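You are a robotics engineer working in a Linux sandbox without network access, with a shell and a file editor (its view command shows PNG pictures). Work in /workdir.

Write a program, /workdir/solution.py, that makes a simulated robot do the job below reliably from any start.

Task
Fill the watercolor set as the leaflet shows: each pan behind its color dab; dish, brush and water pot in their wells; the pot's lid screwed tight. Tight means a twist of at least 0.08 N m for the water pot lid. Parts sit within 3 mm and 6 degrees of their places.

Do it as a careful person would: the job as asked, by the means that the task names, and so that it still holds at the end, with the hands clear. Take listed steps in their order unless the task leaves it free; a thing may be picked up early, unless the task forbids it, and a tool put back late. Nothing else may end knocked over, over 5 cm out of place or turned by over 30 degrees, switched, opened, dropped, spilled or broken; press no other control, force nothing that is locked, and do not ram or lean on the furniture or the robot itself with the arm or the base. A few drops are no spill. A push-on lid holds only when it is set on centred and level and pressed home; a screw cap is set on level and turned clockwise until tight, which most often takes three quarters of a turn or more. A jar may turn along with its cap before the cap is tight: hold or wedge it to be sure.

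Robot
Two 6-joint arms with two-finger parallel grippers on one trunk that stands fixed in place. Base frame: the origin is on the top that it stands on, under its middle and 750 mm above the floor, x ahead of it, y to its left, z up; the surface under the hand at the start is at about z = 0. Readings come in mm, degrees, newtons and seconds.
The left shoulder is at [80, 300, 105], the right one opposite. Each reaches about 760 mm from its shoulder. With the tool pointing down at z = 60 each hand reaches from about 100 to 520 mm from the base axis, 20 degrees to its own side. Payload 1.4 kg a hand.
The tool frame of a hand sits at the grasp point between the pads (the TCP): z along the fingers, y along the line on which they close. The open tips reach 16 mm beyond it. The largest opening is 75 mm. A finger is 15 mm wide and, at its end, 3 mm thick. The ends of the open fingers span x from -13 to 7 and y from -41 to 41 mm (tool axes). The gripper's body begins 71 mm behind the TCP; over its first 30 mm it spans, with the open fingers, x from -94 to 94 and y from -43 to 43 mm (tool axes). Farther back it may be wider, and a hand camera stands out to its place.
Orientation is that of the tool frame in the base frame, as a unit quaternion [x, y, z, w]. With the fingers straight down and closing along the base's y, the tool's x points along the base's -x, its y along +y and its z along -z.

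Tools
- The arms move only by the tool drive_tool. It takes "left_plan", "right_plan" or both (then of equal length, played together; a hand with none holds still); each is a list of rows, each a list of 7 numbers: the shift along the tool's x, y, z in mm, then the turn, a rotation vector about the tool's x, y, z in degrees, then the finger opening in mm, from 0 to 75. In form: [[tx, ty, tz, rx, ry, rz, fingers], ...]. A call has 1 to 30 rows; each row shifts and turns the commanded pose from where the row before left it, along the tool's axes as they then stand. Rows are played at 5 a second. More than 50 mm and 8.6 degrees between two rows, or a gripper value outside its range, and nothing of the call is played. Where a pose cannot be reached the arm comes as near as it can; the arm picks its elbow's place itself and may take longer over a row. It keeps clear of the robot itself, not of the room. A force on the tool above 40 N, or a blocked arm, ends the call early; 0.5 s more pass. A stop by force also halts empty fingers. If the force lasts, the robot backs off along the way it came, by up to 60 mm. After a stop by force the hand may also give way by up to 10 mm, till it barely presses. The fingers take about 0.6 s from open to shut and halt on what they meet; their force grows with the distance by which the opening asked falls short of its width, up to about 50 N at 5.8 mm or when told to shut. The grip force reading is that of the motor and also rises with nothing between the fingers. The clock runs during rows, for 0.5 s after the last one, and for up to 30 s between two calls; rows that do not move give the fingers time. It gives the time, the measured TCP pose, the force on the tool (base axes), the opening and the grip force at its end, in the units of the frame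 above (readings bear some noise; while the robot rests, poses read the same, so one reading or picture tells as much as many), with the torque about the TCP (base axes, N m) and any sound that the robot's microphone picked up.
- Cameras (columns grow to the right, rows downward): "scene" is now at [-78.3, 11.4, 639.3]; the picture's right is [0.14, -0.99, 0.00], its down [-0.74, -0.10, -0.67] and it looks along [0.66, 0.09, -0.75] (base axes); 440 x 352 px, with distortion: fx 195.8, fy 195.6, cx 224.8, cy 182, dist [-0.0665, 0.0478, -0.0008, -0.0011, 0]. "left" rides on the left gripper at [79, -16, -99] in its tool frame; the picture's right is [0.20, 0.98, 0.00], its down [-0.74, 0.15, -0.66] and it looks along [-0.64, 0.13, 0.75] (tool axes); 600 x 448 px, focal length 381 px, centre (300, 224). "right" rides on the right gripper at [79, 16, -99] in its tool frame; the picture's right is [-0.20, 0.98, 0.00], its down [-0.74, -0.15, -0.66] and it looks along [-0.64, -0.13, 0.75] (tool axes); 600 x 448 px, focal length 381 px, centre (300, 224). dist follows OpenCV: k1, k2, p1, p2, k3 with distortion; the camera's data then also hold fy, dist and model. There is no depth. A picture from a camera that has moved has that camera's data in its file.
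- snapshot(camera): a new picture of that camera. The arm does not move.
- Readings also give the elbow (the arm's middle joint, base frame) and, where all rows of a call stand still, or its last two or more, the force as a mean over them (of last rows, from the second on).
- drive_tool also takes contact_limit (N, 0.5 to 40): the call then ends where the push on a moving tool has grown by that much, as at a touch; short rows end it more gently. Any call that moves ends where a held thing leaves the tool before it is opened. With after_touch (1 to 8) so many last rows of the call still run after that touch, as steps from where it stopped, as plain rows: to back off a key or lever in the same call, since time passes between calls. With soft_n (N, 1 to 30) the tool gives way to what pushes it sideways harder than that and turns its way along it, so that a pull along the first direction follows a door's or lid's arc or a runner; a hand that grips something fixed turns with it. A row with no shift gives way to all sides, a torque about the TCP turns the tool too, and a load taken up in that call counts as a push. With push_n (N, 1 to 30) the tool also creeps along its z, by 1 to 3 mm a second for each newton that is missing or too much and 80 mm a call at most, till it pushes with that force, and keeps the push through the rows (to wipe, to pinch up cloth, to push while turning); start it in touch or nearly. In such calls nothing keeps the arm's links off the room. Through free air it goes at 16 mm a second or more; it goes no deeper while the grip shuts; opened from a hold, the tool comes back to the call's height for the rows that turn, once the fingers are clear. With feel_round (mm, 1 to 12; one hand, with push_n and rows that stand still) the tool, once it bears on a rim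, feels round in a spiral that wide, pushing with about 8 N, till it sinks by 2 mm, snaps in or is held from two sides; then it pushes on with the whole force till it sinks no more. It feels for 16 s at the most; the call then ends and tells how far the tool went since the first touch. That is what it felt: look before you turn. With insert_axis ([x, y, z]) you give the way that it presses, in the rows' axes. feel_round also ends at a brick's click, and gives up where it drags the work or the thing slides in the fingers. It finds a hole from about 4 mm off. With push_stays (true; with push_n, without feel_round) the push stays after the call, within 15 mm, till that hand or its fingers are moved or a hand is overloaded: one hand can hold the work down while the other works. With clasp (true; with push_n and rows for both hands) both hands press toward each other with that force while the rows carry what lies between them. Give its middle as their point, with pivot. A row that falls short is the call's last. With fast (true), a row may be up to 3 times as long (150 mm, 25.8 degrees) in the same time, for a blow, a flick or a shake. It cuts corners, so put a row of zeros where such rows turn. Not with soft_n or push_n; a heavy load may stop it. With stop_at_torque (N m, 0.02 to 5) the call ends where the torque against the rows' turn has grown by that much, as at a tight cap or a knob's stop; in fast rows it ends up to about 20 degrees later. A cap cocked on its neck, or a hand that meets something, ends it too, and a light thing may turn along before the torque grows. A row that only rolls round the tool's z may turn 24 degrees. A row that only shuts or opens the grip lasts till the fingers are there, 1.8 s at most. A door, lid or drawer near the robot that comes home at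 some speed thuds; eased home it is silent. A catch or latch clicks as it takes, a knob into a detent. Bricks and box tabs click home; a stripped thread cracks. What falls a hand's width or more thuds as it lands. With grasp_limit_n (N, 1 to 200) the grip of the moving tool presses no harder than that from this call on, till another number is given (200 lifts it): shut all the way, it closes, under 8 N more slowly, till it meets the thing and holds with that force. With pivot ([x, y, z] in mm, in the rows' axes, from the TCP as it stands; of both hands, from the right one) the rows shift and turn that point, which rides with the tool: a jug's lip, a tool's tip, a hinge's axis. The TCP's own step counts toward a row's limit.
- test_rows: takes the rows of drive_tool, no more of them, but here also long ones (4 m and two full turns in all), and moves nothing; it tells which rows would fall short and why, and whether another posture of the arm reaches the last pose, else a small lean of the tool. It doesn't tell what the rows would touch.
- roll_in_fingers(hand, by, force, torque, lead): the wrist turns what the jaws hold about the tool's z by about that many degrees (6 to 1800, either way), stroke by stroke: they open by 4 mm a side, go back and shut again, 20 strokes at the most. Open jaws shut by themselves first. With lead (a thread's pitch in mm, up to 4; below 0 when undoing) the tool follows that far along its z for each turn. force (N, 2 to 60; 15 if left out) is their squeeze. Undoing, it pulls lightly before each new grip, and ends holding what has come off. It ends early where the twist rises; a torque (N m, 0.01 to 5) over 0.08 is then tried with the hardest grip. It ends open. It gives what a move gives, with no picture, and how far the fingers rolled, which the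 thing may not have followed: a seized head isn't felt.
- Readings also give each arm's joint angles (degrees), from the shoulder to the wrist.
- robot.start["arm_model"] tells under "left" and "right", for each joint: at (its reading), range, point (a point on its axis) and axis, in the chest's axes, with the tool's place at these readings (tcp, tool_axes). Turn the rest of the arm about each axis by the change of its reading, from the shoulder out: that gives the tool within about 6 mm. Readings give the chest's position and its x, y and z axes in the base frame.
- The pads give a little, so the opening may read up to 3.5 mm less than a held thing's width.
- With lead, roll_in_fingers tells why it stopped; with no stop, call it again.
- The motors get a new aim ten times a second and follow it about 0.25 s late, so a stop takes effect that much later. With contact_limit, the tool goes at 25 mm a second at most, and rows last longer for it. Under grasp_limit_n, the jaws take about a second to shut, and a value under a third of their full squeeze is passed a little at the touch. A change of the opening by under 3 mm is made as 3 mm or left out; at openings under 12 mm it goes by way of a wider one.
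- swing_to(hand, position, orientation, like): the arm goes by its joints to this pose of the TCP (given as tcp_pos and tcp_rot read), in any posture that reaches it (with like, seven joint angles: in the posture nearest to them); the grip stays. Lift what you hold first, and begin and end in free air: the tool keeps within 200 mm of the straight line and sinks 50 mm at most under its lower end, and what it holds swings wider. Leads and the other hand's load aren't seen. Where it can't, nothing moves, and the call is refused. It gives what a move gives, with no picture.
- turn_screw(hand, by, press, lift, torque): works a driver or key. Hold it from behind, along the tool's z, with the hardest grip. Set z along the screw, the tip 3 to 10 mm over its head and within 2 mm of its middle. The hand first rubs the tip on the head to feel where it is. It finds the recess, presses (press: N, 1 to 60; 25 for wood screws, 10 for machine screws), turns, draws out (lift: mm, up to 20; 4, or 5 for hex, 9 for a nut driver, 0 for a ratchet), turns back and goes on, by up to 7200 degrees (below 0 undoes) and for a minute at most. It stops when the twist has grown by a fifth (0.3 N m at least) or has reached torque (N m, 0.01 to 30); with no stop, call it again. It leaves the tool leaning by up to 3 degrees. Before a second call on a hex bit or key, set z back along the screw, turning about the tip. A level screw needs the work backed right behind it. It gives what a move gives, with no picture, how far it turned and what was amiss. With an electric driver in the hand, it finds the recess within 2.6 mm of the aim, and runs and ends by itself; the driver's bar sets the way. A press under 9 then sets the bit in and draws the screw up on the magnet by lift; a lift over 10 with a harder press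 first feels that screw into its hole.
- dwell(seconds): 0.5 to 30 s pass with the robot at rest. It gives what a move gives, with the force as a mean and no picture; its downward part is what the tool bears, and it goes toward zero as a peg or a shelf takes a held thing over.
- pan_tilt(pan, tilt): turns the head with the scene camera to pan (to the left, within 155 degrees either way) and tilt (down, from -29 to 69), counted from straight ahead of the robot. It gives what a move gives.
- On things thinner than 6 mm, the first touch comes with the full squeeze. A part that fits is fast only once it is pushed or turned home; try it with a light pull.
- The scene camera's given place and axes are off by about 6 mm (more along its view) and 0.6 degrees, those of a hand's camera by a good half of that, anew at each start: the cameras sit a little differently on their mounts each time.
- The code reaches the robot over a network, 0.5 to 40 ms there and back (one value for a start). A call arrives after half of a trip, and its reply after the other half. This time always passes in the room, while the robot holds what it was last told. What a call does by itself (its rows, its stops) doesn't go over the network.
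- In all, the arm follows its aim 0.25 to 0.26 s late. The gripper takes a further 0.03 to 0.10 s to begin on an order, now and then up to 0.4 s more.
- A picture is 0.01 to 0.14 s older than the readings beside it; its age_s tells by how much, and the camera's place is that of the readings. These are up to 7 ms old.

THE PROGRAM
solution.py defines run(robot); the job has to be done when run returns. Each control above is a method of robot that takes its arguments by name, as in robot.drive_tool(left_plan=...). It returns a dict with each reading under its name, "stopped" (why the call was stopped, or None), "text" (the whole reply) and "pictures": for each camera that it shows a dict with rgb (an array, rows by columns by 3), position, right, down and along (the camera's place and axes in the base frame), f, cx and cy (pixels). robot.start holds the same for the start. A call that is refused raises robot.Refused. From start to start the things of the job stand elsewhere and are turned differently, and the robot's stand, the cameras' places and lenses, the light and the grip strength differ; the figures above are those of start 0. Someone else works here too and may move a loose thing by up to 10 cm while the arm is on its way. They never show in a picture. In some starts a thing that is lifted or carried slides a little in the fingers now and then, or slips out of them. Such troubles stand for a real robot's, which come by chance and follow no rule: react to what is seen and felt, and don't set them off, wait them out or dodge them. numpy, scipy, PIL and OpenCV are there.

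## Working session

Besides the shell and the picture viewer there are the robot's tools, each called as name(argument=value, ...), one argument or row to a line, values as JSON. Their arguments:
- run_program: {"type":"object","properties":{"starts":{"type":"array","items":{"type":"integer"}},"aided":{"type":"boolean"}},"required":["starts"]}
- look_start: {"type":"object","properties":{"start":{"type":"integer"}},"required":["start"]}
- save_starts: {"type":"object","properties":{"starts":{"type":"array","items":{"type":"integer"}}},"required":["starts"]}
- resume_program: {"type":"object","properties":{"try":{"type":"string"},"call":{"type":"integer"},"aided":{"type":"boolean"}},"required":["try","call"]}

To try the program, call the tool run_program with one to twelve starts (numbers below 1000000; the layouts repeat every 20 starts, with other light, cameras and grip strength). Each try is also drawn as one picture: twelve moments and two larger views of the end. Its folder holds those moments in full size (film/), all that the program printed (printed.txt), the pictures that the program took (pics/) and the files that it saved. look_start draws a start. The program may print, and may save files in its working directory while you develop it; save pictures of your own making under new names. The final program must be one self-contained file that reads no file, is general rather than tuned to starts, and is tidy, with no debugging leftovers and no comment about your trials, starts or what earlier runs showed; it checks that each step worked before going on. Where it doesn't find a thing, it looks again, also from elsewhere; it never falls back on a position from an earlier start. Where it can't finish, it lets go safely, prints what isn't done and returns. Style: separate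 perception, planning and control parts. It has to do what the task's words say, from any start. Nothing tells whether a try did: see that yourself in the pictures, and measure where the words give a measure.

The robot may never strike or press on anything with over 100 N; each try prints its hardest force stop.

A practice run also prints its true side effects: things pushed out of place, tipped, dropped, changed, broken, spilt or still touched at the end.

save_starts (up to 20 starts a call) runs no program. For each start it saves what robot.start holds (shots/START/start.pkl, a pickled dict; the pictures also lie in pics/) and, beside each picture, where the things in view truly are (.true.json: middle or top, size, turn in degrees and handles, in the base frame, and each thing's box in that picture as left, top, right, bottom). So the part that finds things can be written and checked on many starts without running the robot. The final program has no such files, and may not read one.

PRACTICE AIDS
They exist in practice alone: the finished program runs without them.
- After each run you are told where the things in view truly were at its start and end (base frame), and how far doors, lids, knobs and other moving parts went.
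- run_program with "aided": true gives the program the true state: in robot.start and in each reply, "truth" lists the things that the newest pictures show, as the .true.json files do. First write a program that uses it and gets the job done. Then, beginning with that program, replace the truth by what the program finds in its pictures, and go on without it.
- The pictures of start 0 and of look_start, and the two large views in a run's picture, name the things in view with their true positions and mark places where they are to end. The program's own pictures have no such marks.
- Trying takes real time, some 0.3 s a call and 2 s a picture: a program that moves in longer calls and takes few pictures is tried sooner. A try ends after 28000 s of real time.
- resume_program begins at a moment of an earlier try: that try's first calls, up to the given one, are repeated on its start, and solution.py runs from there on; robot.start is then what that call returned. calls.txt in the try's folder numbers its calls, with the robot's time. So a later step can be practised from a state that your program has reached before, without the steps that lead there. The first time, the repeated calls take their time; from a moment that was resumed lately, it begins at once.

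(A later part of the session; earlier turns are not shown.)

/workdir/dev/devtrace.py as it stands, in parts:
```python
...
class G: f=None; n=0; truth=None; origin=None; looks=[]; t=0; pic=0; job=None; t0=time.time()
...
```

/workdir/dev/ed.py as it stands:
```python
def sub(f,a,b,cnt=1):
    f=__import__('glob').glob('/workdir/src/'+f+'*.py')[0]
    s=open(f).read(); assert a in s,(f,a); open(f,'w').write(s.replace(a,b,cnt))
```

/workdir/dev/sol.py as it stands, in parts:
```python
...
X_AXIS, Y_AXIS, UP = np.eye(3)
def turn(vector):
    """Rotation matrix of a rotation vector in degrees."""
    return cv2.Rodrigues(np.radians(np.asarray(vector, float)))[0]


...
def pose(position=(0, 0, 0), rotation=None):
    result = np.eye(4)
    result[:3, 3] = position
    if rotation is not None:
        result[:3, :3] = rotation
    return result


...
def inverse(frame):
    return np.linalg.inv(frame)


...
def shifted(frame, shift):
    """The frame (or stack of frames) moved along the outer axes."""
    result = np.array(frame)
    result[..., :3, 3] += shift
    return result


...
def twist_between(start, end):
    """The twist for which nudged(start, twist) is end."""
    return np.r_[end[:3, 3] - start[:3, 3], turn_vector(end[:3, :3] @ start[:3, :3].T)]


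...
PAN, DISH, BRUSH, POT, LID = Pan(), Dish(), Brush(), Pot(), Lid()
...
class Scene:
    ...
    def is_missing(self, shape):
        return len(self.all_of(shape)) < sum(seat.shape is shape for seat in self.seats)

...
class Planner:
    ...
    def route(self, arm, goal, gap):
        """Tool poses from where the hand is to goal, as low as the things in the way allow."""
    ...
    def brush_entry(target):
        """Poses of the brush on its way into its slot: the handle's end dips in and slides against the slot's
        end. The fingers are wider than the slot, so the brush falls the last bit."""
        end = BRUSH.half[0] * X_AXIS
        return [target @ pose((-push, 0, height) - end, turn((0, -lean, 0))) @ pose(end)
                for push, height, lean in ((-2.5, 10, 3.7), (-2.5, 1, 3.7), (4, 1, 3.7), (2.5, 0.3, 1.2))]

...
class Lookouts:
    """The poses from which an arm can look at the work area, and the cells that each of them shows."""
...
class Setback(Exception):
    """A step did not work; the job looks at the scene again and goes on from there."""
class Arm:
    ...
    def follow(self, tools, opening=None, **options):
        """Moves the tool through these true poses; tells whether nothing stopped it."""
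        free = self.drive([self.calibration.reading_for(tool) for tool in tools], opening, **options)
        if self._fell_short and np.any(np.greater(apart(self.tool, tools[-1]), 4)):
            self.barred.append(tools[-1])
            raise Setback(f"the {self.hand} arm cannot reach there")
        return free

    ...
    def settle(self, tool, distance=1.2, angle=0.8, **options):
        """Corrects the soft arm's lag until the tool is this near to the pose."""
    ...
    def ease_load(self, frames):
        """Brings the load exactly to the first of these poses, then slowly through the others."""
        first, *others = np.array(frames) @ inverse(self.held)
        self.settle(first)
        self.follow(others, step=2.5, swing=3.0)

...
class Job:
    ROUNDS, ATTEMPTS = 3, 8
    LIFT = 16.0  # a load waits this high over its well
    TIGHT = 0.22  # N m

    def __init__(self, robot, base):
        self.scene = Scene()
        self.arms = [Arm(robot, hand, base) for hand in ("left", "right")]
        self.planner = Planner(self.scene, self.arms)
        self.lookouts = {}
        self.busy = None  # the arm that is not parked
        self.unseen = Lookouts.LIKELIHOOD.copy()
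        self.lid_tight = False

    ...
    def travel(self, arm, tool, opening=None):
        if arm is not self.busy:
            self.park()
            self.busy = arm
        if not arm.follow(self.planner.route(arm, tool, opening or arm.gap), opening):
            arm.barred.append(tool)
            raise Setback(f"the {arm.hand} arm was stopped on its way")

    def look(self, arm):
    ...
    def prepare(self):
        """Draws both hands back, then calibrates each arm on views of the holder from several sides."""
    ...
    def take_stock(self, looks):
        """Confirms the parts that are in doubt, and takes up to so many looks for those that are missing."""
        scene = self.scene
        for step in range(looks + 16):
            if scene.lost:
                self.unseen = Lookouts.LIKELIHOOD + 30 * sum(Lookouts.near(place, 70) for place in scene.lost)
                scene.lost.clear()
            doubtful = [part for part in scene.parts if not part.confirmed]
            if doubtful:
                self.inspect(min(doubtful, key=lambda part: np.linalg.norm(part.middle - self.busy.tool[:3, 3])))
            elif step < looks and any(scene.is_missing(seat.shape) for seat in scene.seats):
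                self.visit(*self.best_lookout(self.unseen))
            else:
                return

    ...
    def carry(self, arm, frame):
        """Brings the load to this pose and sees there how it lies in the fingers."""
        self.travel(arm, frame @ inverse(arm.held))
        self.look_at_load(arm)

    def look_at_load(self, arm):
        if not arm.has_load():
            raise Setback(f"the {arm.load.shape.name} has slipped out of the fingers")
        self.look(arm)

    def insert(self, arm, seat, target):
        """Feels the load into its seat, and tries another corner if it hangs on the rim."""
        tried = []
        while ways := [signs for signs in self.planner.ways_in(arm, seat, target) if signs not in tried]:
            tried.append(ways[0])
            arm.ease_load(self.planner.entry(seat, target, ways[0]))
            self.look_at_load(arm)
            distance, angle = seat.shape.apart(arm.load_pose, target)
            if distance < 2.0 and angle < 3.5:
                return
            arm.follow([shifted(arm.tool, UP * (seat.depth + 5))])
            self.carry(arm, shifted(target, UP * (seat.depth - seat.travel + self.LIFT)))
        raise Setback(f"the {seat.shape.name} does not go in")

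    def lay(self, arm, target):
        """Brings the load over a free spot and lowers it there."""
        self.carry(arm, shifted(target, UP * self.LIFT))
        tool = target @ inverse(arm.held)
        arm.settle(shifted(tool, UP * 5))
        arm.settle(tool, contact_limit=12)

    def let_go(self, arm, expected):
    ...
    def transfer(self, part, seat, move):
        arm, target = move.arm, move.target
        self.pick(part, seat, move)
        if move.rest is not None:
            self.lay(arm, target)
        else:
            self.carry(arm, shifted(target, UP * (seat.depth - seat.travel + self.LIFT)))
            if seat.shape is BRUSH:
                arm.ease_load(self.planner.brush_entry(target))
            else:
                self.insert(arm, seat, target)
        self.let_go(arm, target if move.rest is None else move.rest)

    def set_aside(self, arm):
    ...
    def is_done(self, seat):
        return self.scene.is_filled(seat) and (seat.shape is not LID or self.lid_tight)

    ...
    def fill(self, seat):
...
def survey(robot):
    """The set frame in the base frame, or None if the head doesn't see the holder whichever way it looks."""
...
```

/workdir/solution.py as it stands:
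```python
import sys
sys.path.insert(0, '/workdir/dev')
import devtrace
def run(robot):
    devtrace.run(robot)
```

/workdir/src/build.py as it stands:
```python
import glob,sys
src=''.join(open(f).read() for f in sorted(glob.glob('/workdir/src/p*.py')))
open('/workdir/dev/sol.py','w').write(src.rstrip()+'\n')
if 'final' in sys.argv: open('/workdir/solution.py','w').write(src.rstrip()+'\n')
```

```bash
cd /workdir; cat src/p6*.py
```

```text
# ======================================================================================
# Planning
# ======================================================================================

class Block(NamedTuple):
    """An obstacle: a box about a frame's origin whose upright edges may be rounded."""
    frame: np.ndarray
    half: tuple
    rounding: float = 0.0

    @staticmethod
    def upright(middle, half, top):
        return Block(pose((*middle, 0)), (*half, top))

    @staticmethod
    def around(part):
        shape = part.shape
        return Block(part.pose @ pose(shape.middle), (*shape.half, shape.height / 2), shape.rounding)

    def distances(self, points):
        beyond = np.abs((points - self.frame[:3, 3]) @ self.frame[:3, :3]) - self.half
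        x, y, z = beyond[..., 0] + self.rounding, beyond[..., 1] + self.rounding, beyond[..., 2]
        level = np.hypot(x.clip(0), y.clip(0)) + np.minimum(np.maximum(x, y), 0) - self.rounding
        return np.hypot(level.clip(0), z.clip(0)) + np.minimum(np.maximum(level, z), 0)


FLOOR = [Block(pose((0, 0, -100)), (2000, 2000, 100)), Block.upright(BOARD_MIDDLE, BOARD_HALF, BOARD_TOP),
         Block.upright((0, 0), HOLDER_HALF, HOLDER_TOP), Block.upright((0, 0), HOLDER_HALF + 8, BOARD_TOP + 9)]
RESTS = [Block.upright((REST_MIDDLE[0], side * (REST_HALF[1] - 4)), (REST_HALF[0], 4), REST_TOP) for side in (1, -1)]
LEAFLET = Block(pose((LEAFLET_FOOT, 0, 0), turn((0, LEAFLET_LEAN, 0))) @ pose((100, 0, 0)), (100, 2000, 300))
TIP = np.array([-0.5, 0.0, 14.5])  # where the fingertips press on a part, in the tool frame


def hand_points(gap):
    """Points on the outside of a hand with this opening, in the tool frame."""
    depths, *columns = np.array(FINGER_SECTIONS[::-1]).T
    points = []
    for z in (16, 11, 5, -3, -12, -30, -50):
        far, inner, outer = (np.interp(z, depths, column) for column in columns)
        xs = np.linspace(far, FINGER_NEAR_X, int((FINGER_NEAR_X - far) / (6 if z > 0 else 14)) + 2)
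        points += itertools.product(xs, np.outer((1, -1), gap / 2 + np.array([inner, outer])).ravel(), [z])
    points += itertools.product(np.linspace(-94, 94, 7), (-43, -15, 15, 43), [-71])
    points += itertools.product((-125, 100), (-45, 0, 45), (-130, -200))
    return np.array(points, float)


def load_points(shape, held):
    """Points on the outside of a part that has this pose in the tool frame."""
    shares = np.linspace(0, 1, 7 if shape is BRUSH else 2, endpoint=False)
    return place_points(held, np.vstack([shape.middle + (shape.corners - shape.middle) * (1 - share, 1, 1)
                                         for share in shares]))


def clearance(tools, points, blocks):
    """For each of a stack of tool poses, how far these points of the tool frame keep from the blocks."""
    result = np.full(len(tools), 60.0)
    span = np.linalg.norm(points, axis=1).max()
    for block in blocks:
        near = np.flatnonzero(block.distances(tools[:, :3, 3]) < (span if block is LEAFLET else 150))
        for some in np.array_split(near, 1 + len(near) // 2000):
            placed = points @ tools[some, :3, :3].transpose(0, 2, 1) + tools[some, None, :3, 3]
            result[some] = np.minimum(result[some], block.distances(placed).min(axis=1))
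    return result


class Grips(NamedTuple):
    """Ways to hold a shape, by closing axis and by pitch about that axis."""
    tools: np.ndarray  # the tool's poses in the part's frame
    widths: list

    @staticmethod
    def of(shape):
        axes = [(np.eye(3), 2 * shape.half[1])]
        if shape is BRUSH:
            axes.append((turn((0, 0, 180)), 2 * shape.half[1]))
        if shape is PAN:
            axes += [(turn((0, 0, 90)), 2 * shape.half[0]), (turn((90, 0, 0)), shape.height)]
        tools = [[pose(UP * (shape.height / 2 if axis[2, 1] > 0.5 else shape.grip_height), axis @ pointing_down(0, pitch))
                  @ pose(-TIP) for pitch in range(0, 360, 10)] for axis, _ in axes]
        return Grips(np.array(tools), [width for _, width in axes])


class Move(NamedTuple):
    """One pick and place: the part's poses before and after, and the tool's pose in its frame."""
    arm: "Arm"
    start: np.ndarray
    grip: np.ndarray
    width: float
    target: np.ndarray
    rest: np.ndarray  # where the part comes to rest at a stopover; None if the target is its seat


class Planner:
    HOVER, PICK_SLACK, RELEASE_SLACK = 38.0, 13.0, 5.0
    STOPOVER_COST = 3.0
    LID_OPENING = 2 * LID.half[1] + 14

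    def __init__(self, scene, arms):
        self.scene, self.arms = scene, arms

    def obstacles(self, arm, ignore=()):
        """What the hand has to keep clear of, besides the floor."""
        blocks = [Block.around(part) for part in self.scene.parts if part not in ignore] + RESTS + [LEAFLET]
        for other in self.arms:
            blocks.append(Block.upright(other.foot[:2], (40, 105), 22))
            if other is not arm:
                blocks.append(Block(other.parking @ pose((0, 0, -120)), (130, 70, 150)))
        return blocks

    def _costs(self, arm, tools, gap, others, blocks, steepest=50):
        """How awkward each tool pose is for this arm; others are shifts (set and tool axes) to be reached too."""
        shape, tools = tools.shape[:-2], tools.reshape(-1, 4, 4)
        tilts = np.degrees(np.arccos(np.clip(-tools[:, 2, 2], -1, 1)))
        open_ = np.flatnonzero(tilts <= steepest + 1)
        room = np.min([arm.room(shifted(tools[open_], outer) @ inner) for outer, inner in others], axis=0)
        open_, room = open_[room > 2], room[room > 2]
        points = hand_points(gap)
        beside, below = clearance(tools[open_], points, blocks), clearance(tools[open_], points, FLOOR)
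        cost = (tilts[open_] / 28) ** 2 + 2 * (1 - room / 14).clip(0) ** 2 + 3 * (1 - beside / 7).clip(0) ** 2
        costs = np.full(len(tools), np.inf)
        costs[open_] = np.where((beside > 0.4) & (below > -3.5), cost + 0.4 * (2.5 - below).clip(0), np.inf)
        return costs.reshape(shape)

    def _grip_costs(self, part, frames, seat=None):
        """Costs by frame, arm, closing axis and pitch of holding the part there, and its best turn for each."""
        grips, turns = Grips.of(part.shape), np.array(part.shape.turns)
        others = [(0, np.eye(4)), (UP * (seat.depth - seat.travel + 18 if seat else 25), np.eye(4)), (0, pose(-UP * self.HOVER))]
        slack, steepest = (self.RELEASE_SLACK, 0 if seat.shape is LID else 30) if seat else (self.PICK_SLACK, 50)
        costs = np.array([[self._costs(arm, (frames[:, None] @ turns)[:, :, None] @ tools, width + slack, others,
                                       self.obstacles(arm, [part]), steepest)
                           for tools, width in zip(*grips)] for arm in self.arms]).transpose(2, 0, 1, 4, 3)
        return costs.min(axis=-1), costs.argmin(axis=-1)

    def _stopovers(self, part):
        """Poses in which the part may be set down on free parts of the board."""
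        shape, rotations = part.shape, turned_around([np.eye(3)], 15, 360 // part.shape.symmetry)
        if part.pose[2, 2] < 0.7 and not shape.round:
            lying = [turn((0, 90, 0))] + ([turn((90, 0, 0))] if shape is PAN else [])
            rotations += turned_around(lying, 15)
        spots = np.array(list(itertools.product((-65, -15, 35, 85), (-300, -240, -190, 190, 240, 300), [20])), float)
        blocks = [Block.around(other) for other in self.scene.parts if other is not part] + FLOOR[2:]
        free = np.min([block.distances(spots) for block in blocks], axis=0) > np.hypot(*shape.half) + 14
        return np.array([shape.at(np.r_[spot[:2], shape.rest_height(rotation, spot)], rotation)
                         for spot in spots[free] for rotation in rotations]).reshape(-1, 4, 4)

    def move(self, part, seat, busy):
        """The first move of the cheapest way to bring a part to its seat, or None. busy is the arm in use."""
        grips, turns = Grips.of(part.shape), part.shape.turns
        (pick,), (pick_turns,) = self._grip_costs(part, part.pose[None])
        (place,), (place_turns,) = self._grip_costs(part, seat.landing[None], seat)
        pick = pick + np.array([0.0 if arm is busy else 0.3 for arm in self.arms])[:, None, None]
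        onward = place
        stops = self._stopovers(part) if (pick + place).min() > self.STOPOVER_COST + 1 else []
        if len(stops):
            take, stop_turns = self._grip_costs(part, stops)
            slips = (0,) if part.pose[2, 2] > 0.7 else (0, 1, -1, 2, -2)  # set down askew, it rocks onto its face
            leave = np.array([np.roll(take, -slip, axis=-1) + 0.7 * abs(slip) for slip in slips])
            for _ in range(3):
                values = (take + onward).min(axis=(1, 2, 3)) + self.STOPOVER_COST
                by_stop = leave + values[:, None, None, None]
                onward = np.minimum(place, by_stop.min(axis=(0, 1)))
        choice = side, axis, pitch = np.unravel_index((pick + onward).argmin(), pick.shape)
        if not np.isfinite(pick[choice] + onward[choice]):
            return None
        grip, target, rest = grips.tools[axis, pitch], seat.landing @ turns[place_turns[choice]], None
        if onward[choice] < place[choice]:
            slip, stop = np.unravel_index(by_stop[(..., *choice)].argmin(), by_stop.shape[:2])
            pitch = (pitch + slips[slip]) % grips.tools.shape[1]
            rest = stops[stop] @ turns[stop_turns[stop, side, axis, pitch]]
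            target = rest @ grips.tools[axis, pitch] @ inverse(grip)
        return Move(self.arms[side], part.pose @ turns[pick_turns[choice]], grip, grips.widths[axis], target, rest)

    def widest_opening(self, arm, tool, part, width, most):
        """The widest opening, up to most beyond the part's width, at which the fingers keep off the neighbours."""
        for slack in np.arange(most, self.RELEASE_SLACK, -2):
            gap = min(width + slack, FULL_OPENING)
            if clearance(tool[None], hand_points(gap), self.obstacles(arm, [part]))[0] > slack / 4:
                return gap
        return width + self.RELEASE_SLACK

    def route(self, arm, goal, gap):
        """Tool poses from where the hand is to goal, as low as the things in the way allow."""
        start = arm.tool
        first, last = arm.joints_for(start), arm.joints_for(goal)
        shares = np.linspace(0, 1, 2 + int(max(apart(start, goal)[0] / 20, np.abs(last - first).max() / 7)))[:, None]
        tools = np.array([arm.tool_for(joints) for joints in first + shares * (last - first)])
        tools[0], tools[-1] = start, goal
        line = start[:3, 3] + shares * (goal[:3, 3] - start[:3, 3]) - arm.foot
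        radii = np.linalg.norm(line[:, :2], axis=1, keepdims=True)
        line[:, :2] *= np.maximum(min(radii[0, 0], radii[-1, 0], 230) / radii, 1)
        tools[:, :3, 3] = line + arm.foot

        points = hand_points(max(gap, arm.gap))
        if arm.load:
            points = np.vstack([points, load_points(arm.load.shape, arm.held)])
        blocks = [Block.around(part) for part in self.scene.parts] + FLOOR + RESTS
        blocks += [Block.upright(part.middle[:2], (125, 125), part.corners[:, 2].max())  # it may have been moved
                   for part in self.scene.parts if ground_height(*part.middle[:2]) < HOLDER_TOP]
        lifts = np.arange(0, 100, 4.0)
        free = np.array([clearance(shifted(tools, UP * lift), points, blocks) for lift in lifts]) > 7
        heights = tools[:, 2, 3] + lifts[free.argmax(axis=0)]
        heights = np.max([np.r_[heights[1:], 0], heights, np.r_[0, heights[:-1]]], axis=0)
        tools[:, 2, 3] = np.minimum(np.maximum.accumulate(heights), np.maximum.accumulate(heights[::-1])[::-1])
        return arm.within_reach([*tools, goal])

    def spot_for_load(self, arm):
        """A pose on the board in which the hand can set down its load as it holds it, or None."""
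        frames = (self._stopovers(arm.load)[:, None] @ np.array(arm.load.shape.turns)).reshape(-1, 4, 4)
        tools, others = frames @ inverse(arm.held), [(0, np.eye(4)), (UP * 25, np.eye(4)), (0, pose(-UP * self.HOVER))]
        costs = self._costs(arm, tools, arm.load_width() + self.PICK_SLACK, others, self.obstacles(arm), 60)
        costs += np.abs(arm.joints_for(tools) - arm.joints_for(arm.tool)).max(axis=-1) / 100
        return frames[costs.argmin()] if np.isfinite(costs).any() else None

    def ways_in(self, arm, seat, target):
        """The corners (or edges) with which the load can dip into its seat, the easiest first."""
        ways = [(0, 1), (0, -1), (1, 0), (-1, 0)] if seat.shape.round else list(itertools.product((1, -1), repeat=2))
        ease = {}
        for signs in ways:
            tools = np.array(self.entry(seat, target, signs)) @ inverse(arm.held)
            room = arm.room(tools).min()
            beside = clearance(tools, hand_points(arm.load_width()), self.obstacles(arm) + FLOOR).min()
            if room > -1 and beside > -5:
                ease[signs] = min(room, 10) / 10 + min(beside, 2) / 4
        return sorted(ease, key=ease.get, reverse=True)

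    @staticmethod
    def brush_entry(target):
        """Poses of the brush on its way into its slot: the handle's end dips in and slides against the slot's
        end. The fingers are wider than the slot, so the brush falls the last bit."""
        end = BRUSH.half[0] * X_AXIS
        return [target @ pose((-push, 0, height) - end, turn((0, -lean, 0))) @ pose(end)
                for push, height, lean in ((-2.5, 10, 3.7), (-2.5, 1, 3.7), (4, 1, 3.7), (2.5, 0.3, 1.2))]

    @staticmethod
    def entry(seat, target, signs):
        """Poses of a part on its way into a close-fitting seat: one corner (or edge) dips in first, slides
        against the wall, and guides the rest in."""
        shape, slack, dip = seat.shape, 2.8, 3.3
        low = np.r_[np.multiply(signs, shape.half), 0]
        runs = np.multiply(shape.half, 1 if shape.round else 2) - (0 if shape.round else slack)
        slopes = np.degrees(np.arctan(3.6 / runs)) * signs
        lean = np.array([-slopes[1], slopes[0], 0])
        toward_wall = np.multiply(signs, -1 if shape is LID else 1)

        def station(push, height, share):
            return target @ pose(low + np.r_[push * toward_wall, height], turn(share * lean)) @ pose(-low)

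        top = seat.depth - seat.travel
        return [station(-slack, top + 5, 1), station(-slack, top - dip, 1), station(4.5, top - dip, 1),
                station(3.5, top - dip - 1.5, 0.4), station(1.5, -0.5, 0), station(0, -1.5, 0)]

    def stroke(self, arm, seat):
        """The widest run of yaws, in clockwise order, through which the hand can turn the seated lid."""
        fitting = []
        for yaw in range(180, -180, -6):
            tools = np.array([self.lid_grip(seat, yaw, height) for height in (0, seat.travel + 4)])
            fitting.append((yaw, arm.room(tools).min() > 3 and abs(arm.joints_for(tools[0])[5]) < 80
                            and clearance(tools, hand_points(FULL_OPENING), [LEAFLET]).min() > 10))
        runs = [[yaw for yaw, _ in run] for fits, run in itertools.groupby(fitting, lambda pair: pair[1]) if fits]
        return max(runs, key=len, default=[])

    @staticmethod
    def lid_grip(seat, yaw, height):
        return pose(seat.goal[:3, 3] + UP * (LID.grip_height + height), pointing_down(yaw)) @ pose(-TIP)


class Lookouts:
    """The poses from which an arm can look at the work area, and the cells that each of them shows."""
    GAP = 30.0
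    CELLS = np.array(list(itertools.product(np.arange(-185, 150, 20), np.arange(-520, 521, 20), [Ground.LEVEL])))
    ON_HOLDER = (np.abs(CELLS[:, :2]) < HOLDER_HALF).all(axis=1)
    LIKELIHOOD = np.where((np.abs(CELLS[:, :2] - BOARD_MIDDLE) < BOARD_HALF).all(axis=1), 1.0, 0.15)

    def __init__(self, arm, planner):
        tools = []
        for x, y, z in itertools.product(range(-140, 141, 35), range(-480, 481, 40), (100, 125)):
            heading = np.degrees(np.arctan2(y - arm.foot[1], x - arm.foot[0]))
            tools += [pose((x, y, z), pointing_down(heading + yaw, pitch))
                      for yaw in (-50, 0, 50) for pitch in ((-20, -8, 5) if z == 100 else (0, 15))]
        tools = np.array(tools)
        tools = tools[arm.room(tools) > 8]
        self.tools = tools[clearance(tools, hand_points(self.GAP), planner.obstacles(arm)) > 30]
        self.arm, self.joints = arm, arm.joints_for(self.tools)

        lens = Picture(arm.lens, arm.mount)
        clear = np.zeros(lens.size[::-1], np.uint8)
        clear[1:lens.BODY_ROW, 1:-1] = 1
        for piece in finger_pieces(self.GAP):
            cv2.fillConvexPoly(clear, cv2.convexHull(lens.project(piece).clip(-999, 1999).astype(np.int32)), 0)
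        margins = cv2.distanceTransform(clear, cv2.DIST_L2, 3)
        local = (self.CELLS - self.tools[:, None, :3, 3]) @ self.tools[:, :3, :3]
        ranges = np.linalg.norm(local - lens.eye, axis=-1)
        self.shows = (sample(margins, lens.project(local).clip(-5, 999))[..., 0] * ranges / lens.focal > 24) & (ranges < 285)
        self.nearness = 200 / ranges

    @classmethod
    def near(cls, place, radius):
        """Weights that fall off with a cell's distance from this place."""
        return np.exp(-(np.linalg.norm(cls.CELLS[:, :2] - place[:2], axis=1) / radius) ** 2)

    def around_holder(self, count):
        """High lookouts that show much of the holder, each in a posture unlike those before."""
        shown = (self.shows @ self.ON_HOLDER.astype(float)) * (self.tools[:, 2, 3] > 110)
        chosen, good = [shown.argmax()], np.flatnonzero(shown > 0.6 * shown.max())
        while len(chosen) < count:
            unlike = np.linalg.norm(self.joints[good, None] - self.joints[chosen], axis=2).min(axis=1)
            chosen.append(good[(unlike * shown[good]).argmax()])
        return chosen

    def worths(self, weights, tried):
        """How much weight each lookout shows, less for a far view, a long way and one like those tried."""
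        ways = np.abs(self.joints - self.arm.joints_for(self.arm.tool)).max(axis=1)
        fresh = np.linalg.norm(self.tools[:, None, :3, 3] - self.tools[tried, :3, 3], axis=2).min(axis=1, initial=99) > 60
        return (self.shows * self.nearness) @ weights * fresh / (1 + ways / 200)
```

```bash
cd /workdir; cat src/p4*.py; cat dev/devtrace.py
```

```text
# ======================================================================================
# Perception: the parts
# ======================================================================================

def turned_around(rotations, step, span=360):
    """Each of these rotations, followed by turns about the vertical."""
    return [turn((0, 0, yaw)) @ rotation for rotation in rotations for yaw in range(0, span, step)]


class Shape:
    """A part's form in its own frame, whose origin is the middle of its underside."""
    name = ""
    half, height, rounding = (0.0, 0.0), 0.0, 0.0  # an upright box whose upright edges are rounded
    symmetry = 1                                   # how many turns about z leave the part as it is
    axis = None                                    # the axis about which a turn doesn't show, if any
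    grip_height, grip_force = 0.0, 20.0            # where and how hard the fingertips take it
    patch, tint_share = 40, 0.4                    # a patch this wide shows at least this share of its tint
    play = spread([1.5] * 3, [2.5] * 3)            # how far it may lie off when it is about in its seat

    def __init__(self):
        self.round = self.rounding > 0
        self.corners = (cylinder_corners(self.rounding, 0, self.height) if self.round
                        else box_corners(self.half, 0, self.height))
        self.middle = UP * self.height / 2
        self.turns = [flat_pose(0, 0, 0, 360 * k / self.symmetry) for k in range(self.symmetry)]
        self.upright = [np.eye(3)] if self.round else turned_around([np.eye(3)], 15, 360 // self.symmetry)
        self.unusual = turned_around([turn((0, tilt, 0)) for tilt in (20, 38)], 45) if self.round else []

    def edges(self, eye):
        raise NotImplementedError

    def tinted(self, tone):
        """Which of these colors (logarithms of their ratio to the board's) the part may have."""
        raise NotImplementedError

    def guesses(self, cells):
        """Lists of (place, rotation) to try for a patch of tinted cells: the usual poses first."""
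        return [[(cells.mean(axis=0), rotation) for rotation in group] for group in (self.upright, self.unusual)]

    def rest_height(self, rotation, middles):
        """How high the part's middle lies over each of these places when the part touches the ground."""
        points = np.vstack([(self.corners - self.middle) * (share, share, 1) for share in (1, 0.7, 0.35)]) @ rotation.T
        x, y = (np.asarray(middles)[..., None, k] + points[:, k] for k in (0, 1))
        return np.max(ground_height(x, y) - points[:, 2], axis=-1)

    def nearest_turn(self, frame, other):
        """Of the poses that look like frame, the one that is turned least against other."""
        return max((frame @ step for step in self.turns), key=lambda option: np.sum(option[:3, :3] * other[:3, :3]))

    def apart(self, first, second):
        """Distance and angle between two poses, as far as they can be told apart."""
        distance = np.linalg.norm(place_points(first, self.middle) - place_points(second, self.middle))
        if self.axis is None:
            return distance, apart(self.nearest_turn(first, second), second)[1]
        return distance, angle_between(first[:3, self.axis], second[:3, self.axis])

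    def at(self, middle, rotation):
        return pose(middle - rotation @ self.middle, rotation)

    def resting_on_ray(self, picture, pixel, rotation):
        """The nearest pose with this rotation that touches the ground and has its middle at this pixel."""
        middles = picture.on_plane(pixel, np.arange(65.0, 0, -1)[:, None])
        heights = self.rest_height(rotation, middles)
        first = np.argmax(heights >= middles[:, 2])
        return self.at(picture.on_plane(pixel, min(heights[first], middles[first, 2] + 1)), rotation)


def whitish(tone):
    return (tone.min(axis=-1) > 0.25) & (np.abs(tone[..., 0] - tone[..., 2] - 0.12) < 0.25)


class Pan(Shape):
    name, half, height, symmetry, grip_height = "pan", (16.0, 11.0), 14.0, 2, 9.5
    patch, tint_share = 36, 0.1
    RIM, PAINT = rectangle_edges((0, 0), half, 13.5, -WHITER, 3), rectangle_edges((0, 0), (14.7, 9.7), 13.85, WHITER, 3)

    def __init__(self):
        super().__init__()
        self.unusual = (turned_around([turn((22, 0, 0)), turn((0, 22, 0))], 15)
                        + turned_around([turn((90, 0, 0)), turn((0, 90, 0))], 15, 180))

    def edges(self, eye):
        outline = box_silhouette(self.half, 0.3, 13.5, eye, ANY_CHANGE, 4)
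        if unit(eye - UP * self.height)[2] < 0.2:
            return outline
        grazed = (eye[2] - self.height) / (eye @ eye) < 1 / 300  # the far rim is then too thin to be seen
        rims = [rim.select(rim.outward @ unit(eye) > (-0.35 if grazed else -1)) for rim in (self.RIM, self.PAINT)]
        return Edges.join([outline.select((outline.points[:, 2] < 13) | grazed), *rims])

    def tinted(self, tone):
        return whitish(tone)


class Dish(Shape):
    name, half, height, rounding, symmetry, grip_height = "dish", (26.0, 26.0), 15.0, 26.0, 24, 9.0
    axis = 2
    INSIDE = ring_edges((0, 0), 22.9, 14.3, BRIGHTER, 20)

    def edges(self, eye):
        return Edges.join([cylinder_silhouette(25.95, 0.8, 14.2, eye, ANY_CHANGE, 44), self.INSIDE])

    def tinted(self, tone):
        return whitish(tone)


class Lid(Shape):
    name, half, height, rounding, symmetry, grip_height = "lid", (16.5, 16.5), 12.0, 16.5, 24, 5.0
    axis, grip_force = 2, 35.0
    patch, tint_share = 26, 0.5
    TOP = ring_edges((0, 0), 16.27, 11.15, -BRIGHTER, 30)

    def edges(self, eye):
        outline = cylinder_silhouette(16.47, 0.25, 11.45, eye, ANY_CHANGE, 44)
        return Edges.join([outline, self.TOP.select((self.TOP.outward @ unit(eye) > 0.3) & (eye[2] > 30))])

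    def tinted(self, tone):
        return (tone[..., 1] < -0.2) & (tone[..., 0] - tone[..., 1] > 0.05) & (np.ptp(tone, axis=-1) < 0.35)


class Pot(Shape):
    name, half, height, symmetry, grip_height = "water pot", (18.0, 18.0), 41.0, 4, 21.0
    SHOULDER, NECK_RADIUS = 31.0, 12.4
    BODY, NECK = Solid(box_corners(half, 0, SHOULDER), -0.5), Solid(cylinder_corners(NECK_RADIUS, SHOULDER, 41), 0.5)
    MOUTH = Edges.join([ring_edges((0, 0), 9.4, 40.2, BRIGHTER, 22), ring_edges((0, 0), 12.4, 40.2, ANY_CHANGE, 16)])

    def __init__(self):
        super().__init__()
        self.unusual = turned_around([turn((0, tilt, 0)) for tilt in (25, 65, 90, 115)], 15)

    def edges(self, eye):
        body = box_silhouette(self.half, 0, self.SHOULDER, eye, ANY_CHANGE, 3)
        neck = cylinder_silhouette(self.NECK_RADIUS, self.SHOULDER, self.height, eye, ANY_CHANGE, 16)
        neck = self.MOUTH if unit(eye - UP * self.height)[2] > 0.25 else neck.select(neck.points[:, 2] > self.SHOULDER)
        return Edges.join([body.select(in_sight(body.points, eye, [self.NECK])),
                           neck.select(in_sight(neck.points, eye, [self.BODY]))])

    def tinted(self, tone):
        return (tone[..., 1] - tone[..., 0] > 0.08) & (np.abs(tone[..., 2] - tone[..., 1] - 0.18) < 0.11)


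class Brush(Shape):
    """Lies along its x axis, with the hairs toward +x."""
    name, half, height, grip_height = "brush", (70.0, 4.0), 8.0, 3.5
    axis, tint_share = 0, 0.13
    play = spread([0.6, 4, 0.5], [0.5] * 3)
    FROM_SHAFT = pose((0, 0, 4), turn((0, 90, 0)))

    def guesses(self, cells):
        along = np.r_[cv2.fitLine(cells[:, :2].astype(np.float32), cv2.DIST_HUBER, 0, 0.1, 0.01)[:2, 0], 0]
        yaw = np.degrees(np.arctan2(along[1], along[0]))
        rotations = [turn((0, 0, yaw + extra)) for extra in (-3, 0, 3, 177, 180, 183)]
        return [[(cells.mean(axis=0) + rotation[:, 0] * offset, rotation)
                 for rotation in rotations for offset in (-20, 0, 20, 40, 60)]]

    def edges(self, eye):
        eye = place_points(inverse(self.FROM_SHAFT), eye)
        pieces = [cone_sides((3.8, 3.8), (-70, 30), eye, YELLOWER, 24),
                  cone_sides((3.9, 3.4), (30, 52), eye, ANY_CHANGE, 4),
                  cone_sides((3.1, 0.5), (58, 70), eye, ANY_CHANGE, 3)]
        for z, radius, change in ((-69.7, 3.8, -YELLOWER), (30, 4.0, BRIGHTER), (52.1, 3.4, -WHITER)):
            ring = ring_edges((0, 0), radius, z, change, 16)
            facing = ring.outward @ unit(eye * (1, 1, 0)) * (-1 if eye[2] < z < 0 else 1)
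            pieces.append(ring._replace(outward=np.tile(UP, (16, 1))).select(facing > 0.6))
        return Edges.join(pieces).placed(self.FROM_SHAFT)

    def unrolled(self, frame):
        """The same pose of the shaft, with the frame's y axis level."""
        aside = unit(np.cross(UP, frame[:3, 0]))
        return self.at(place_points(frame, self.middle), np.c_[frame[:3, 0], aside, np.cross(frame[:3, 0], aside)])

    def tinted(self, tone):
        return (tone[..., 2] - tone[..., 0] > 0.17) & (tone[..., 2] - tone[..., 1] > 0.2) & (tone[..., 1] < 0.35)


PAN, DISH, BRUSH, POT, LID = Pan(), Dish(), Brush(), Pot(), Lid()


class Ground:
    """A picture laid onto the work area, cell by cell, with its colors measured against the board's."""
    CELL, LEVEL, RANGE = 2.0, 20.0, 320.0
    POINTS = np.stack(np.meshgrid(np.arange(-220, 165, CELL), np.arange(-560, 560, CELL), [LEVEL], indexing="ij"),
                      axis=-1)[:, :, 0]

    def __init__(self, picture, board_color):
        self.picture = picture
        points = self.POINTS.reshape(-1, 3)
        shown = np.linalg.norm(points - picture.eye, axis=1) < self.RANGE
        shown[shown] = picture.shows(points[shown])
        self.shown = shown.reshape(self.POINTS.shape[:2])
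        picture.blockers.append(HOLDER_SOLID)
        self.pixels = picture.project(self.POINTS)
        colors = sample(picture.rgb, self.pixels)
        behind = picture.on_plane(self.pixels, BOARD_TOP)[..., :2] - BOARD_MIDDLE
        beyond = (np.abs(behind) - BOARD_HALF).max(axis=-1)
        on_mat = self.shown & (beyond < -10) & ((np.abs(self.POINTS[..., :2]) - HOLDER_HALF).max(axis=-1) > 25)
        self.board_color = np.median(colors[on_mat], axis=0) if on_mat.sum() > 500 else board_color
        self.tones = self.tone(colors)
        brightness = cv2.GaussianBlur(self.tones.mean(axis=-1), (0, 0), 0.8)
        rough = cv2.morphologyEx(brightness, cv2.MORPH_GRADIENT, np.ones((3, 3))) > 0.1
        rough &= (beyond > 16) & (cv2.erode(self.shown.astype(np.uint8), np.ones((7, 7))) > 0)
        rough = (cv2.dilate(rough.astype(np.uint8), np.ones((7, 7))) > 0) & (behind[..., 0] < BOARD_HALF[0])
        self.notable = (beyond < -3) | rough

    def tone(self, colors):
        return np.log((colors + 10) / (self.board_color + 10)).astype(np.float32)

    def covered_by(self, corners, margin):
        """The cells that a convex body hides."""
        feet = (self.picture.on_plane(self.picture.project(corners), self.LEVEL) - self.POINTS[0, 0]) / self.CELL
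        hull = cv2.convexHull(feet[:, 1::-1].round().clip(-2000, 2000).astype(np.int32))
        mask = cv2.fillConvexPoly(np.zeros(self.shown.shape, np.uint8), hull, 1)
        return cv2.polylines(mask, [hull], True, 1, int(2 * margin / self.CELL) + 1) > 0

    def hide(self, corners):
        """Takes a known body out of the search, along with what lies behind it."""
        self.shown &= ~self.covered_by(corners, 2)
        self.picture.blockers.append(Solid(corners, 0.5))

    def search(self, shape):
        """Yields the poses of the parts of this shape that the picture shows."""
        tinted = shape.tinted(self.tones) & (self.notable | (shape not in (PAN, DISH)))
        for _ in range(24 if shape is PAN else 6):
            tinted &= self.shown
            share = cv2.blur(tinted.astype(np.float32), (int(shape.patch / self.CELL),) * 2)
            if share.max() < shape.tint_share:
                return
            peak = self.POINTS[np.unravel_index(share.argmax(), share.shape)]
            near = np.linalg.norm(self.POINTS - peak, axis=-1) < 0.75 * shape.patch
            found = self._identify(shape, self.POINTS[near & tinted])
            if found is None:
                tinted &= ~near
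            else:
                yield found
                self.hide(place_points(found, shape.corners))

    def _identify(self, shape, cells):
        picture = self.picture
        radius = 0.35 * shape.patch * picture.focal / np.linalg.norm(cells[0] - picture.eye)
        rival = 0.0  # an unusual pose has to fit clearly better than the usual ones did
        for group in shape.guesses(cells):
            ranked = []
            for place, rotation in group:
                guess = shape.resting_on_ray(picture, picture.project(place), rotation)
                edges = shape.edges(place_points(inverse(guess), picture.eye)).placed(guess)
                shift, score = picture.best_shift(edges, radius, 2.5)
                ranked.append((score / np.sqrt(len(edges.points)), picture.project(place) + shift, rotation))
            ranked.sort(key=lambda guess: -guess[0])
            fits = [fit_resting(picture, shape, shape.resting_on_ray(picture, *guess[1:])) for guess in ranked[:4]]
            good = [fit for fit in fits if self.bears_out(shape, fit) and fit.support > rival]
            if good:
                return max(good, key=lambda fit: (fit.support - 0.5) * fit.count).pose
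            rival = 0.1 + max([fit.support for fit in fits], default=0)
        return None

    def bears_out(self, shape, fit, least_share=0.7):
        """Whether a fit is well supported, shows enough of the part and has the part's tint."""
        eye = place_points(inverse(fit.pose), self.picture.eye)
        care = 0.0 if fit.pose[2, 2] > 0.99 else 0.1
        if (fit.support < 0.7 + care or fit.weakest < 0.38 + care
                or fit.count < (least_share + care) * len(shape.edges(eye).points)):
            return False
        if shape is PAN and np.abs(fit.pose[2, :3]).max() < 0.99 and unit(eye)[2] < 0.4:
            return False
        return self.has_tint(shape, fit.pose)

    def has_tint(self, shape, frame):
        covered = self.covered_by(place_points(frame, shape.corners), 0) & self.shown
        return shape.tinted(self.tones[covered]).sum() > 0.5 * shape.tint_share * covered.sum()

    def paint(self, frame, half):
        """The tone of a flat patch that lies in this frame's xy plane, or None if it is hidden."""
        grid = np.array(list(itertools.product(*[np.linspace(-h, h, 6) for h in half], [0.0])))
        facing = unit(self.picture.eye - frame[:3, 3]) @ frame[:3, 2] > 0.3
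        color = self.picture.color_at(place_points(frame, grid)) if facing else None
        return None if color is None else self.tone(color)


def fit_part(picture, shape, guess, deviations, reaches=(8, 4, 2)):
    """Fits a shape whose middle may be shifted and turned by so much from where the guess has it."""
    def model(eye):
        edges = shape.edges(eye + shape.middle)
        return edges._replace(points=edges.points - shape.middle)

    fit = fit_edges([(picture, model)], guess @ pose(shape.middle), deviations, reaches)
    return fit._replace(pose=fit.pose @ pose(-shape.middle))


def fit_resting(picture, shape, guess):
    """Fits a shape freely, then prefers the pose that lies flat on the ground if it fits as well."""
    free = fit_part(picture, shape, guess, spread([6, 6, 4], [7, 7, 10]), (10, 8, 4, 2))
    if shape is BRUSH:  # so thin that a picture hardly tells its distance
        frame = BRUSH.unrolled(free.pose)
        pixel = picture.project(place_points(frame, shape.middle))
        free = free._replace(pose=shape.resting_on_ray(picture, pixel, frame[:3, :3]))
    lowest = np.abs(free.pose[2, :3]).argmax()
    lean = np.cross(free.pose[:3, lowest] * np.sign(free.pose[2, lowest]), UP)
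    if np.linalg.norm(lean) > 0.2:
        return free
    level = turn(unit(lean) * np.degrees(np.arcsin(np.linalg.norm(lean)))) @ free.pose[:3, :3]
    middle = place_points(free.pose, shape.middle)
    start = shape.resting_on_ray(picture, picture.project(middle), level)
    if abs(place_points(start, shape.middle)[2] - middle[2]) > 9:
        return free
    flat = fit_part(picture, shape, start, spread([4, 4, 0.3], [0.3, 0.3, 6]), (4, 2))
    return flat if flat.support > free.support - 0.08 else free

"""dev-only logging around sol.py"""
import sys, time, pickle, copy, traceback, functools
import numpy as np
import sol
from sol import *
np.set_printoptions(precision=1, suppress=True, linewidth=200)
NAMES={'large watercolor pan':PAN,'square water pot':POT,'small mixing dish':DISH,'short wash brush':BRUSH,'water pot lid':LID}
class G: f=None; n=0; truth=None; origin=None; looks=[]; t=0; pic=0; job=None; t0=time.time()
def log(*a):
    print(f'[{G.n:3d} {G.t:5.0f}s]',*a,file=G.f,flush=True)
def strip(r):
    r=dict(r)
    if 'pictures' in r: r['pictures']={k:{a:b for a,b in v.items() if a!='rgb'} for k,v in r['pictures'].items()}
    return r
class Rec:
    def __init__(s,robot):
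        s.robot=robot; s.start=robot.start; s.Refused=robot.Refused; s.calls=[]
        s.note(robot.start)
    def note(s,r):
        t=r.get('truth')
        if t:
            G.truth=t if isinstance(t,list) else t.get('things',t)
            if G.origin is None:
                for x in G.truth:
                    if x['name']=='short wash brush': G.origin=np.array([x['centre'][0]-124.3,x['centre'][1],0])
                for x in G.truth:
                    if x['name']=='wooden pan holder': G.origin=np.array([x['centre'][0],x['centre'][1],0])
        G.t=r.get('t',G.t)
    def __getattr__(s,name):
        def call(**k):
            r=getattr(s.robot,name)(**k); G.n+=1
            s.calls.append((name,k,strip(r))); s.note(r)
            if name=='snapshot': G.pic+=1
            if 'out of reach' in r.get('text',''): log('   SHORT',[l[-120:] for l in r['text'].split('\n') if 'out of reach' in l])
            if r.get('stopped'): log('   STOP',name,str(r['stopped'])[:150])
            if 'sound' in r.get('text','').lower() or 'heard' in r.get('text','').lower(): log('   SOUND',[l for l in r['text'].split('\n') if 'sound' in l.lower() or 'heard' in l.lower()])
            return r
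        return call
def true_near(shape,mid):
    if not G.truth or G.origin is None: return None
    c=[(np.linalg.norm(np.array(x['centre'])-G.origin-mid),i) for i,x in enumerate(G.truth) if NAMES.get(x['name']) is shape]
    if not c: return None
    d,i=min(c); x=G.truth[i]
    return (np.array(x['centre'])-G.origin,x['yaw'],x['tilt']) if d<25 else None
def desc(shape,fr):
    m=place_points(fr,shape.middle); yaw=np.degrees(np.arctan2(fr[1,0],fr[0,0])); tilt=angle_between(fr[:3,2],UP)
    s=f'{shape.name} {m} y{yaw:.0f} t{tilt:.0f}'
    t=true_near(shape,m)
    if t:
        dy=(yaw-t[1]+45)%90-45
        s+=f' ERR{m-t[0]} dy{0 if shape.round else dy:.1f} tt{t[2]}'
    return s
def wrap(cls,name,before=None,after=None):
    old=getattr(cls,name)
    @functools.wraps(old)
    def new(self,*a,**k):
        c=before(self,*a,**k) if before else None
        t=time.process_time()
        r=old(self,*a,**k)
        if after: after(self,r,c,time.process_time()-t,*a,**k)
        return r
    setattr(cls,name,new)
def install():
    old=sol.locate
    def locate(p,d,s):
        G.fit=old(p,d,s); return G.fit
    sol.locate=locate
    def b_look(job,arm):
        G.job=job
        return {p:(p.pose.copy(),p.range) for p in job.scene.parts}, arm.tool, (None if arm.held is None else arm.held.copy())
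    def a_look(job,r,c,dt,arm):
        old,tool,held=c; f=G.fit
        log(f'look {arm.hand} pic{G.pic} at {arm.tool[:3,3]} sup {f.support:.2f} n {f.count} corr {twist_between(tool,arm.tool)} cpu {dt:.1f} parts {len(job.scene.parts)}')
        for p in job.scene.parts:
            if p not in old: log('     new',desc(p.shape,p.pose),f'r{p.range:.0f}')
            elif p.range!=old[p][1] and (old[p][1]==np.inf or p.range<190 and ground_height(*p.middle[:2])<25 or p.shape.apart(p.pose,old[p][0])[0]>3): log('     upd',desc(p.shape,p.pose),f'r{p.range:.0f}')
        for p in old:
            if p not in job.scene.parts: log('     GONE',desc(p.shape,p.pose))
        if arm.load and hasattr(G,'hfit'): log('     held',desc(arm.load.shape,G.camera@inverse(arm.mount)@arm.held),'d',twist_between(held,arm.held),f'sup {G.hfit.support:.2f} n {G.hfit.count}')
        G.looks.append(dict(pic=G.pic,n=G.n,hand=arm.hand,camera=G.camera,mount=arm.mount,gap=arm.gap,board=arm.board_color,before=[(p.shape.name,*old[p]) for p in old],
            after=[(p.shape.name,p.pose,p.range,p.paint.total,p.paint.weight) for p in job.scene.parts],load=arm.load and arm.load.shape.name,held0=held,held=arm.held,truth=G.truth,origin=G.origin,
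            dabs=[(s.dab.total,s.dab.weight) for s in job.scene.seats[:12]]))
    wrap(Job,'look',b_look,a_look)
    def a_pic(arm,r,c,dt,*a): G.camera=r[0].camera
    wrap(Arm,'picture',None,a_pic)
    old_fp=sol.fit_part
    def a_ml(arm,r,c,dt,*a): G.hfit=r
    wrap(Arm,'measure_load',None,a_ml)
    def a_move(pl,m,c,dt,part,seat,*a,**k):
        if m is None: log('PLAN none',seat and seat.name); return
        t0,t1=m.start@m.grip,m.target@m.grip
        log(f'PLAN {seat and seat.name}: {m.arm.hand} w{m.width} {desc(part.shape,part.pose)} tilt {angle_between(t0[:3,2],-UP):.0f}->{angle_between(t1[:3,2],-UP):.0f} rest {None if m.rest is None else m.rest[:3,3]} cpu {dt:.1f}')
    wrap(Planner,'move',None,a_move)
    def a_settle(arm,r,c,dt,tool,*a,**k): log(f'   settle {G.n-c} calls err {twist_between(tool,arm.tool)} F {arm.force}')
    wrap(Arm,'settle',lambda *a,**k:G.n,a_settle)
    def a_follow(arm,r,c,dt,tools,*a,**k):
        if len(tools)>1: log(f'   follow {len(tools)} err {twist_between(tools[-1],arm.tool)} F {arm.force} gap {arm.gap}'+(f' T {arm.torque[2]:.2f} yaw {arm.yaw:.0f}' if 'stop_at_torque' in k else ''))
    wrap(Arm,'follow',None,a_follow)
    wrap(Arm,'grip',None,lambda arm,*a,**k: log(f'   grip gap {arm.gap}'))
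    wrap(Arm,'calibrate_mount',lambda arm:arm.mount,lambda arm,r,c,dt: log('mount',twist_between(c,arm.mount)))
    wrap(Job,'let_go',lambda job,arm,e: log('   release',twist_between(e,arm.tool@arm.held)))
    wrap(Job,'fill',lambda job,seat:(save_state(job),log('FILL',seat.name)))
    wrap(Job,'review',lambda job:(save_state(job),log('FILL review')))
    wrap(Job,'screw',lambda job,*a:log('SCREW'))
    wrap(Job,'recover',lambda job,*a: log('RECOVER',sys.exc_info()[1]))
def save_state(job):
    robots=[a.robot for a in job.arms]; L=job.lookouts
    for a in job.arms: a.robot=None
    job.lookouts={}
    class Pk(pickle.Pickler):
        def persistent_id(s,o): return o.name if isinstance(o,Shape) else None
    Pk(open(f'state_{G.n}.pkl','wb')).dump((job,G.origin))
    job.lookouts=L
    for a,r in zip(job.arms,robots): a.robot=r
def load_state(path,robot):
    SH={s.name:s for s in (PAN,DISH,BRUSH,POT,LID)}
    class Un(pickle.Unpickler):
        def persistent_load(s,n): return SH[n]
    job,G.origin=Un(open(path,'rb')).load()
    for a in job.arms: a.robot=robot
    for a in job.arms: job.lookouts[a]=Lookouts(a,job.planner)
    return job
def run(robot,main=None):
    G.f=open('log.txt','w'); install(); rec=Rec(robot)
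    try:
        import cfg
        cfg.main(rec)
    except Exception:
        traceback.print_exc(file=G.f); traceback.print_exc(limit=-3)
    finally:
        log('END real',round(time.time()-G.t0),'cpu',round(time.process_time())); G.f.flush()
        pickle.dump(dict(start=dict(robot.start),calls=rec.calls,looks=G.looks),open('rec.pkl','wb'))
```

```bash
cd /workdir/dev; python3 - <<'E'
from ed import sub
sub('p8','''        if not arm.follow(self.planner.route(arm, tool, opening or arm.gap), opening):
            arm.barred.append(tool)
            raise Setback(f"the {arm.hand} arm was stopped on its way")
''','''        route = self.planner.route(arm, tool, opening or arm.gap)
        if not arm.follow(route, opening):
            arm.barred.append(tool)
            raise Setback(f"the {arm.hand} arm was stopped on its way")
        arm.settle(route[-1], 6.0, 3.0)
''')
sub('p8','''    def lay(self, arm, target):
''','''    def cap(self, arm, target):
        """Sets the lid level on the neck, which leaves it 1 mm of play. Once down it catches and would lift the pot."""
        def miss():
            return twist_between(target, arm.load_pose)

        for _ in range(5):
            for _ in range(3):
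                arm.settle(shifted(target, UP * 5.5) @ inverse(arm.held), 0.6)
                self.look_at_load(arm)
                if np.hypot(*miss()[:2]) < 0.8 and np.hypot(*miss()[3:5]) < 1.5:
                    break
            arm.follow([shifted(target, UP * -1.5) @ inverse(arm.held)], step=2.0)
            self.look_at_load(arm)
            if miss()[2] < 1.2 and np.hypot(*miss()[3:5]) < 4:
                return

    def lay(self, arm, target):
''')
sub('p8','''        arm.settle(shifted(tool, UP * 5))
        arm.settle(tool, contact_limit=12)
''','''        for height in (5, 0):
            arm.settle(shifted(tool, UP * height), contact_limit=12)
''')
sub('p8','''                arm.ease_load(self.planner.brush_entry(target))
            else:
''','''                arm.ease_load(self.planner.brush_entry(target))
            elif seat.shape is LID:
                self.cap(arm, target)
            else:
''')
sub('p8','''    ROUNDS, ATTEMPTS = 3, 8
''','''    ROUNDS, ATTEMPTS, SEARCH_LOOKS = 3, 8, 200
''')
sub('p8','''        self.unseen = Lookouts.LIKELIHOOD.copy()
''','''        self.unseen, self.looks_left = Lookouts.LIKELIHOOD.copy(), self.SEARCH_LOOKS
''')
sub('p8','''            elif step < looks and any(scene.is_missing(seat.shape) for seat in scene.seats):
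                self.visit''','''            elif step < looks and self.looks_left and any(scene.is_missing(seat.shape) for seat in scene.seats):
                self.looks_left -= 1
                self.visit''')
sub('p6','''        toward_wall = np.multiply(signs, -1 if shape is LID else 1)

        def station(push, height, share):
            return target @ pose(low + np.r_[push * toward_wall, height], turn(share * lean)) @ pose(-low)

        top = seat.depth - seat.travel
        return [station(-slack, top + 5, 1), station(-slack, top - dip, 1), station(4.5, top - dip, 1),
                station(3.5, top - dip - 1.5, 0.4), station(1.5, -0.5, 0), station(0, -1.5, 0)]
''','''
        def station(push, height, share):
            return target @ pose(low + np.r_[np.multiply(push, signs), height], turn(share * lean)) @ pose(-low)

        return [station(-slack, seat.depth + 5, 1), station(-slack, seat.depth - dip, 1), station(4.5, seat.depth - dip, 1),
                station(3.5, seat.depth - dip - 1.5, 0.4), station(1.5, -0.5, 0), station(0, -1.5, 0)]
''')
sub('p8','''self.carry(arm, shifted(target, UP * (seat.depth - seat.travel + self.LIFT)))
        raise''','''self.carry(arm, shifted(target, UP * (seat.depth + self.LIFT)))
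        raise''')
E
cd ..; python3 src/build.py
cat > dev/cfg.py <<'E'
import sol, devtrace
from sol import *
from devtrace import log,G,desc
def main(robot):
    job=Job(robot,inverse(survey(robot))); job.prepare()
    job.take_stock(30)
    for seat in job.scene.seats[-2:]: job.fill(seat)
    print('done', [job.is_done(s) for s in job.scene.seats[-2:]], G.n)
E
cat dev/sm.sh; grep -n "" runs/013_start2/log.txt | grep -E "FILL|RECOVER" | head -40
```

```text
#!/bin/bash
# summary of runs
for d in /workdir/runs/$1*; do echo "== $(basename $d): $(tail -1 $d/log.txt) | looks $(grep -c '] look' $d/log.txt) gone $(grep -c GONE $d/log.txt) plans $(grep -c PLAN $d/log.txt) rests $(grep PLAN $d/log.txt | grep -vc 'rest None')"; cut -c1-160 $d/printed.txt | tail -${2:-8}; grep -E "STOP|SOUND|SHORT" $d/log.txt | grep -v "torque against" | cut -c1-170 | head -${2:-8}; done
32:[ 38    83s] FILL pan 1 of the back row
145:[122   270s] FILL pan 2 of the back row
164:[141   304s] FILL pan 3 of the back row
184:[159   331s] FILL pan 4 of the back row
204:[177   366s] FILL pan 5 of the back row
224:[197   401s] FILL pan 6 of the back row
245:[215   428s] FILL pan 1 of the front row
330:[298   603s] FILL pan 2 of the front row
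418:[387   812s] FILL pan 3 of the front row
437:[406   849s] FILL pan 4 of the front row
456:[421   874s] FILL pan 5 of the front row
475:[439   911s] FILL pan 6 of the front row
494:[455   940s] FILL dish
559:[515  1074s] FILL brush
576:[534  1102s] FILL water pot
596:[555  1148s] FILL lid
602:[557  1154s] RECOVER the lid is not as it was seen before
644:[598  1221s] RECOVER the lid does not go in
658:[609  1236s] FILL review
682:[618  1262s] FILL lid
748:[683  1414s] FILL review
767:[687  1421s] FILL water pot
833:[759  1605s] FILL lid
901:[824  1756s] FILL review
```

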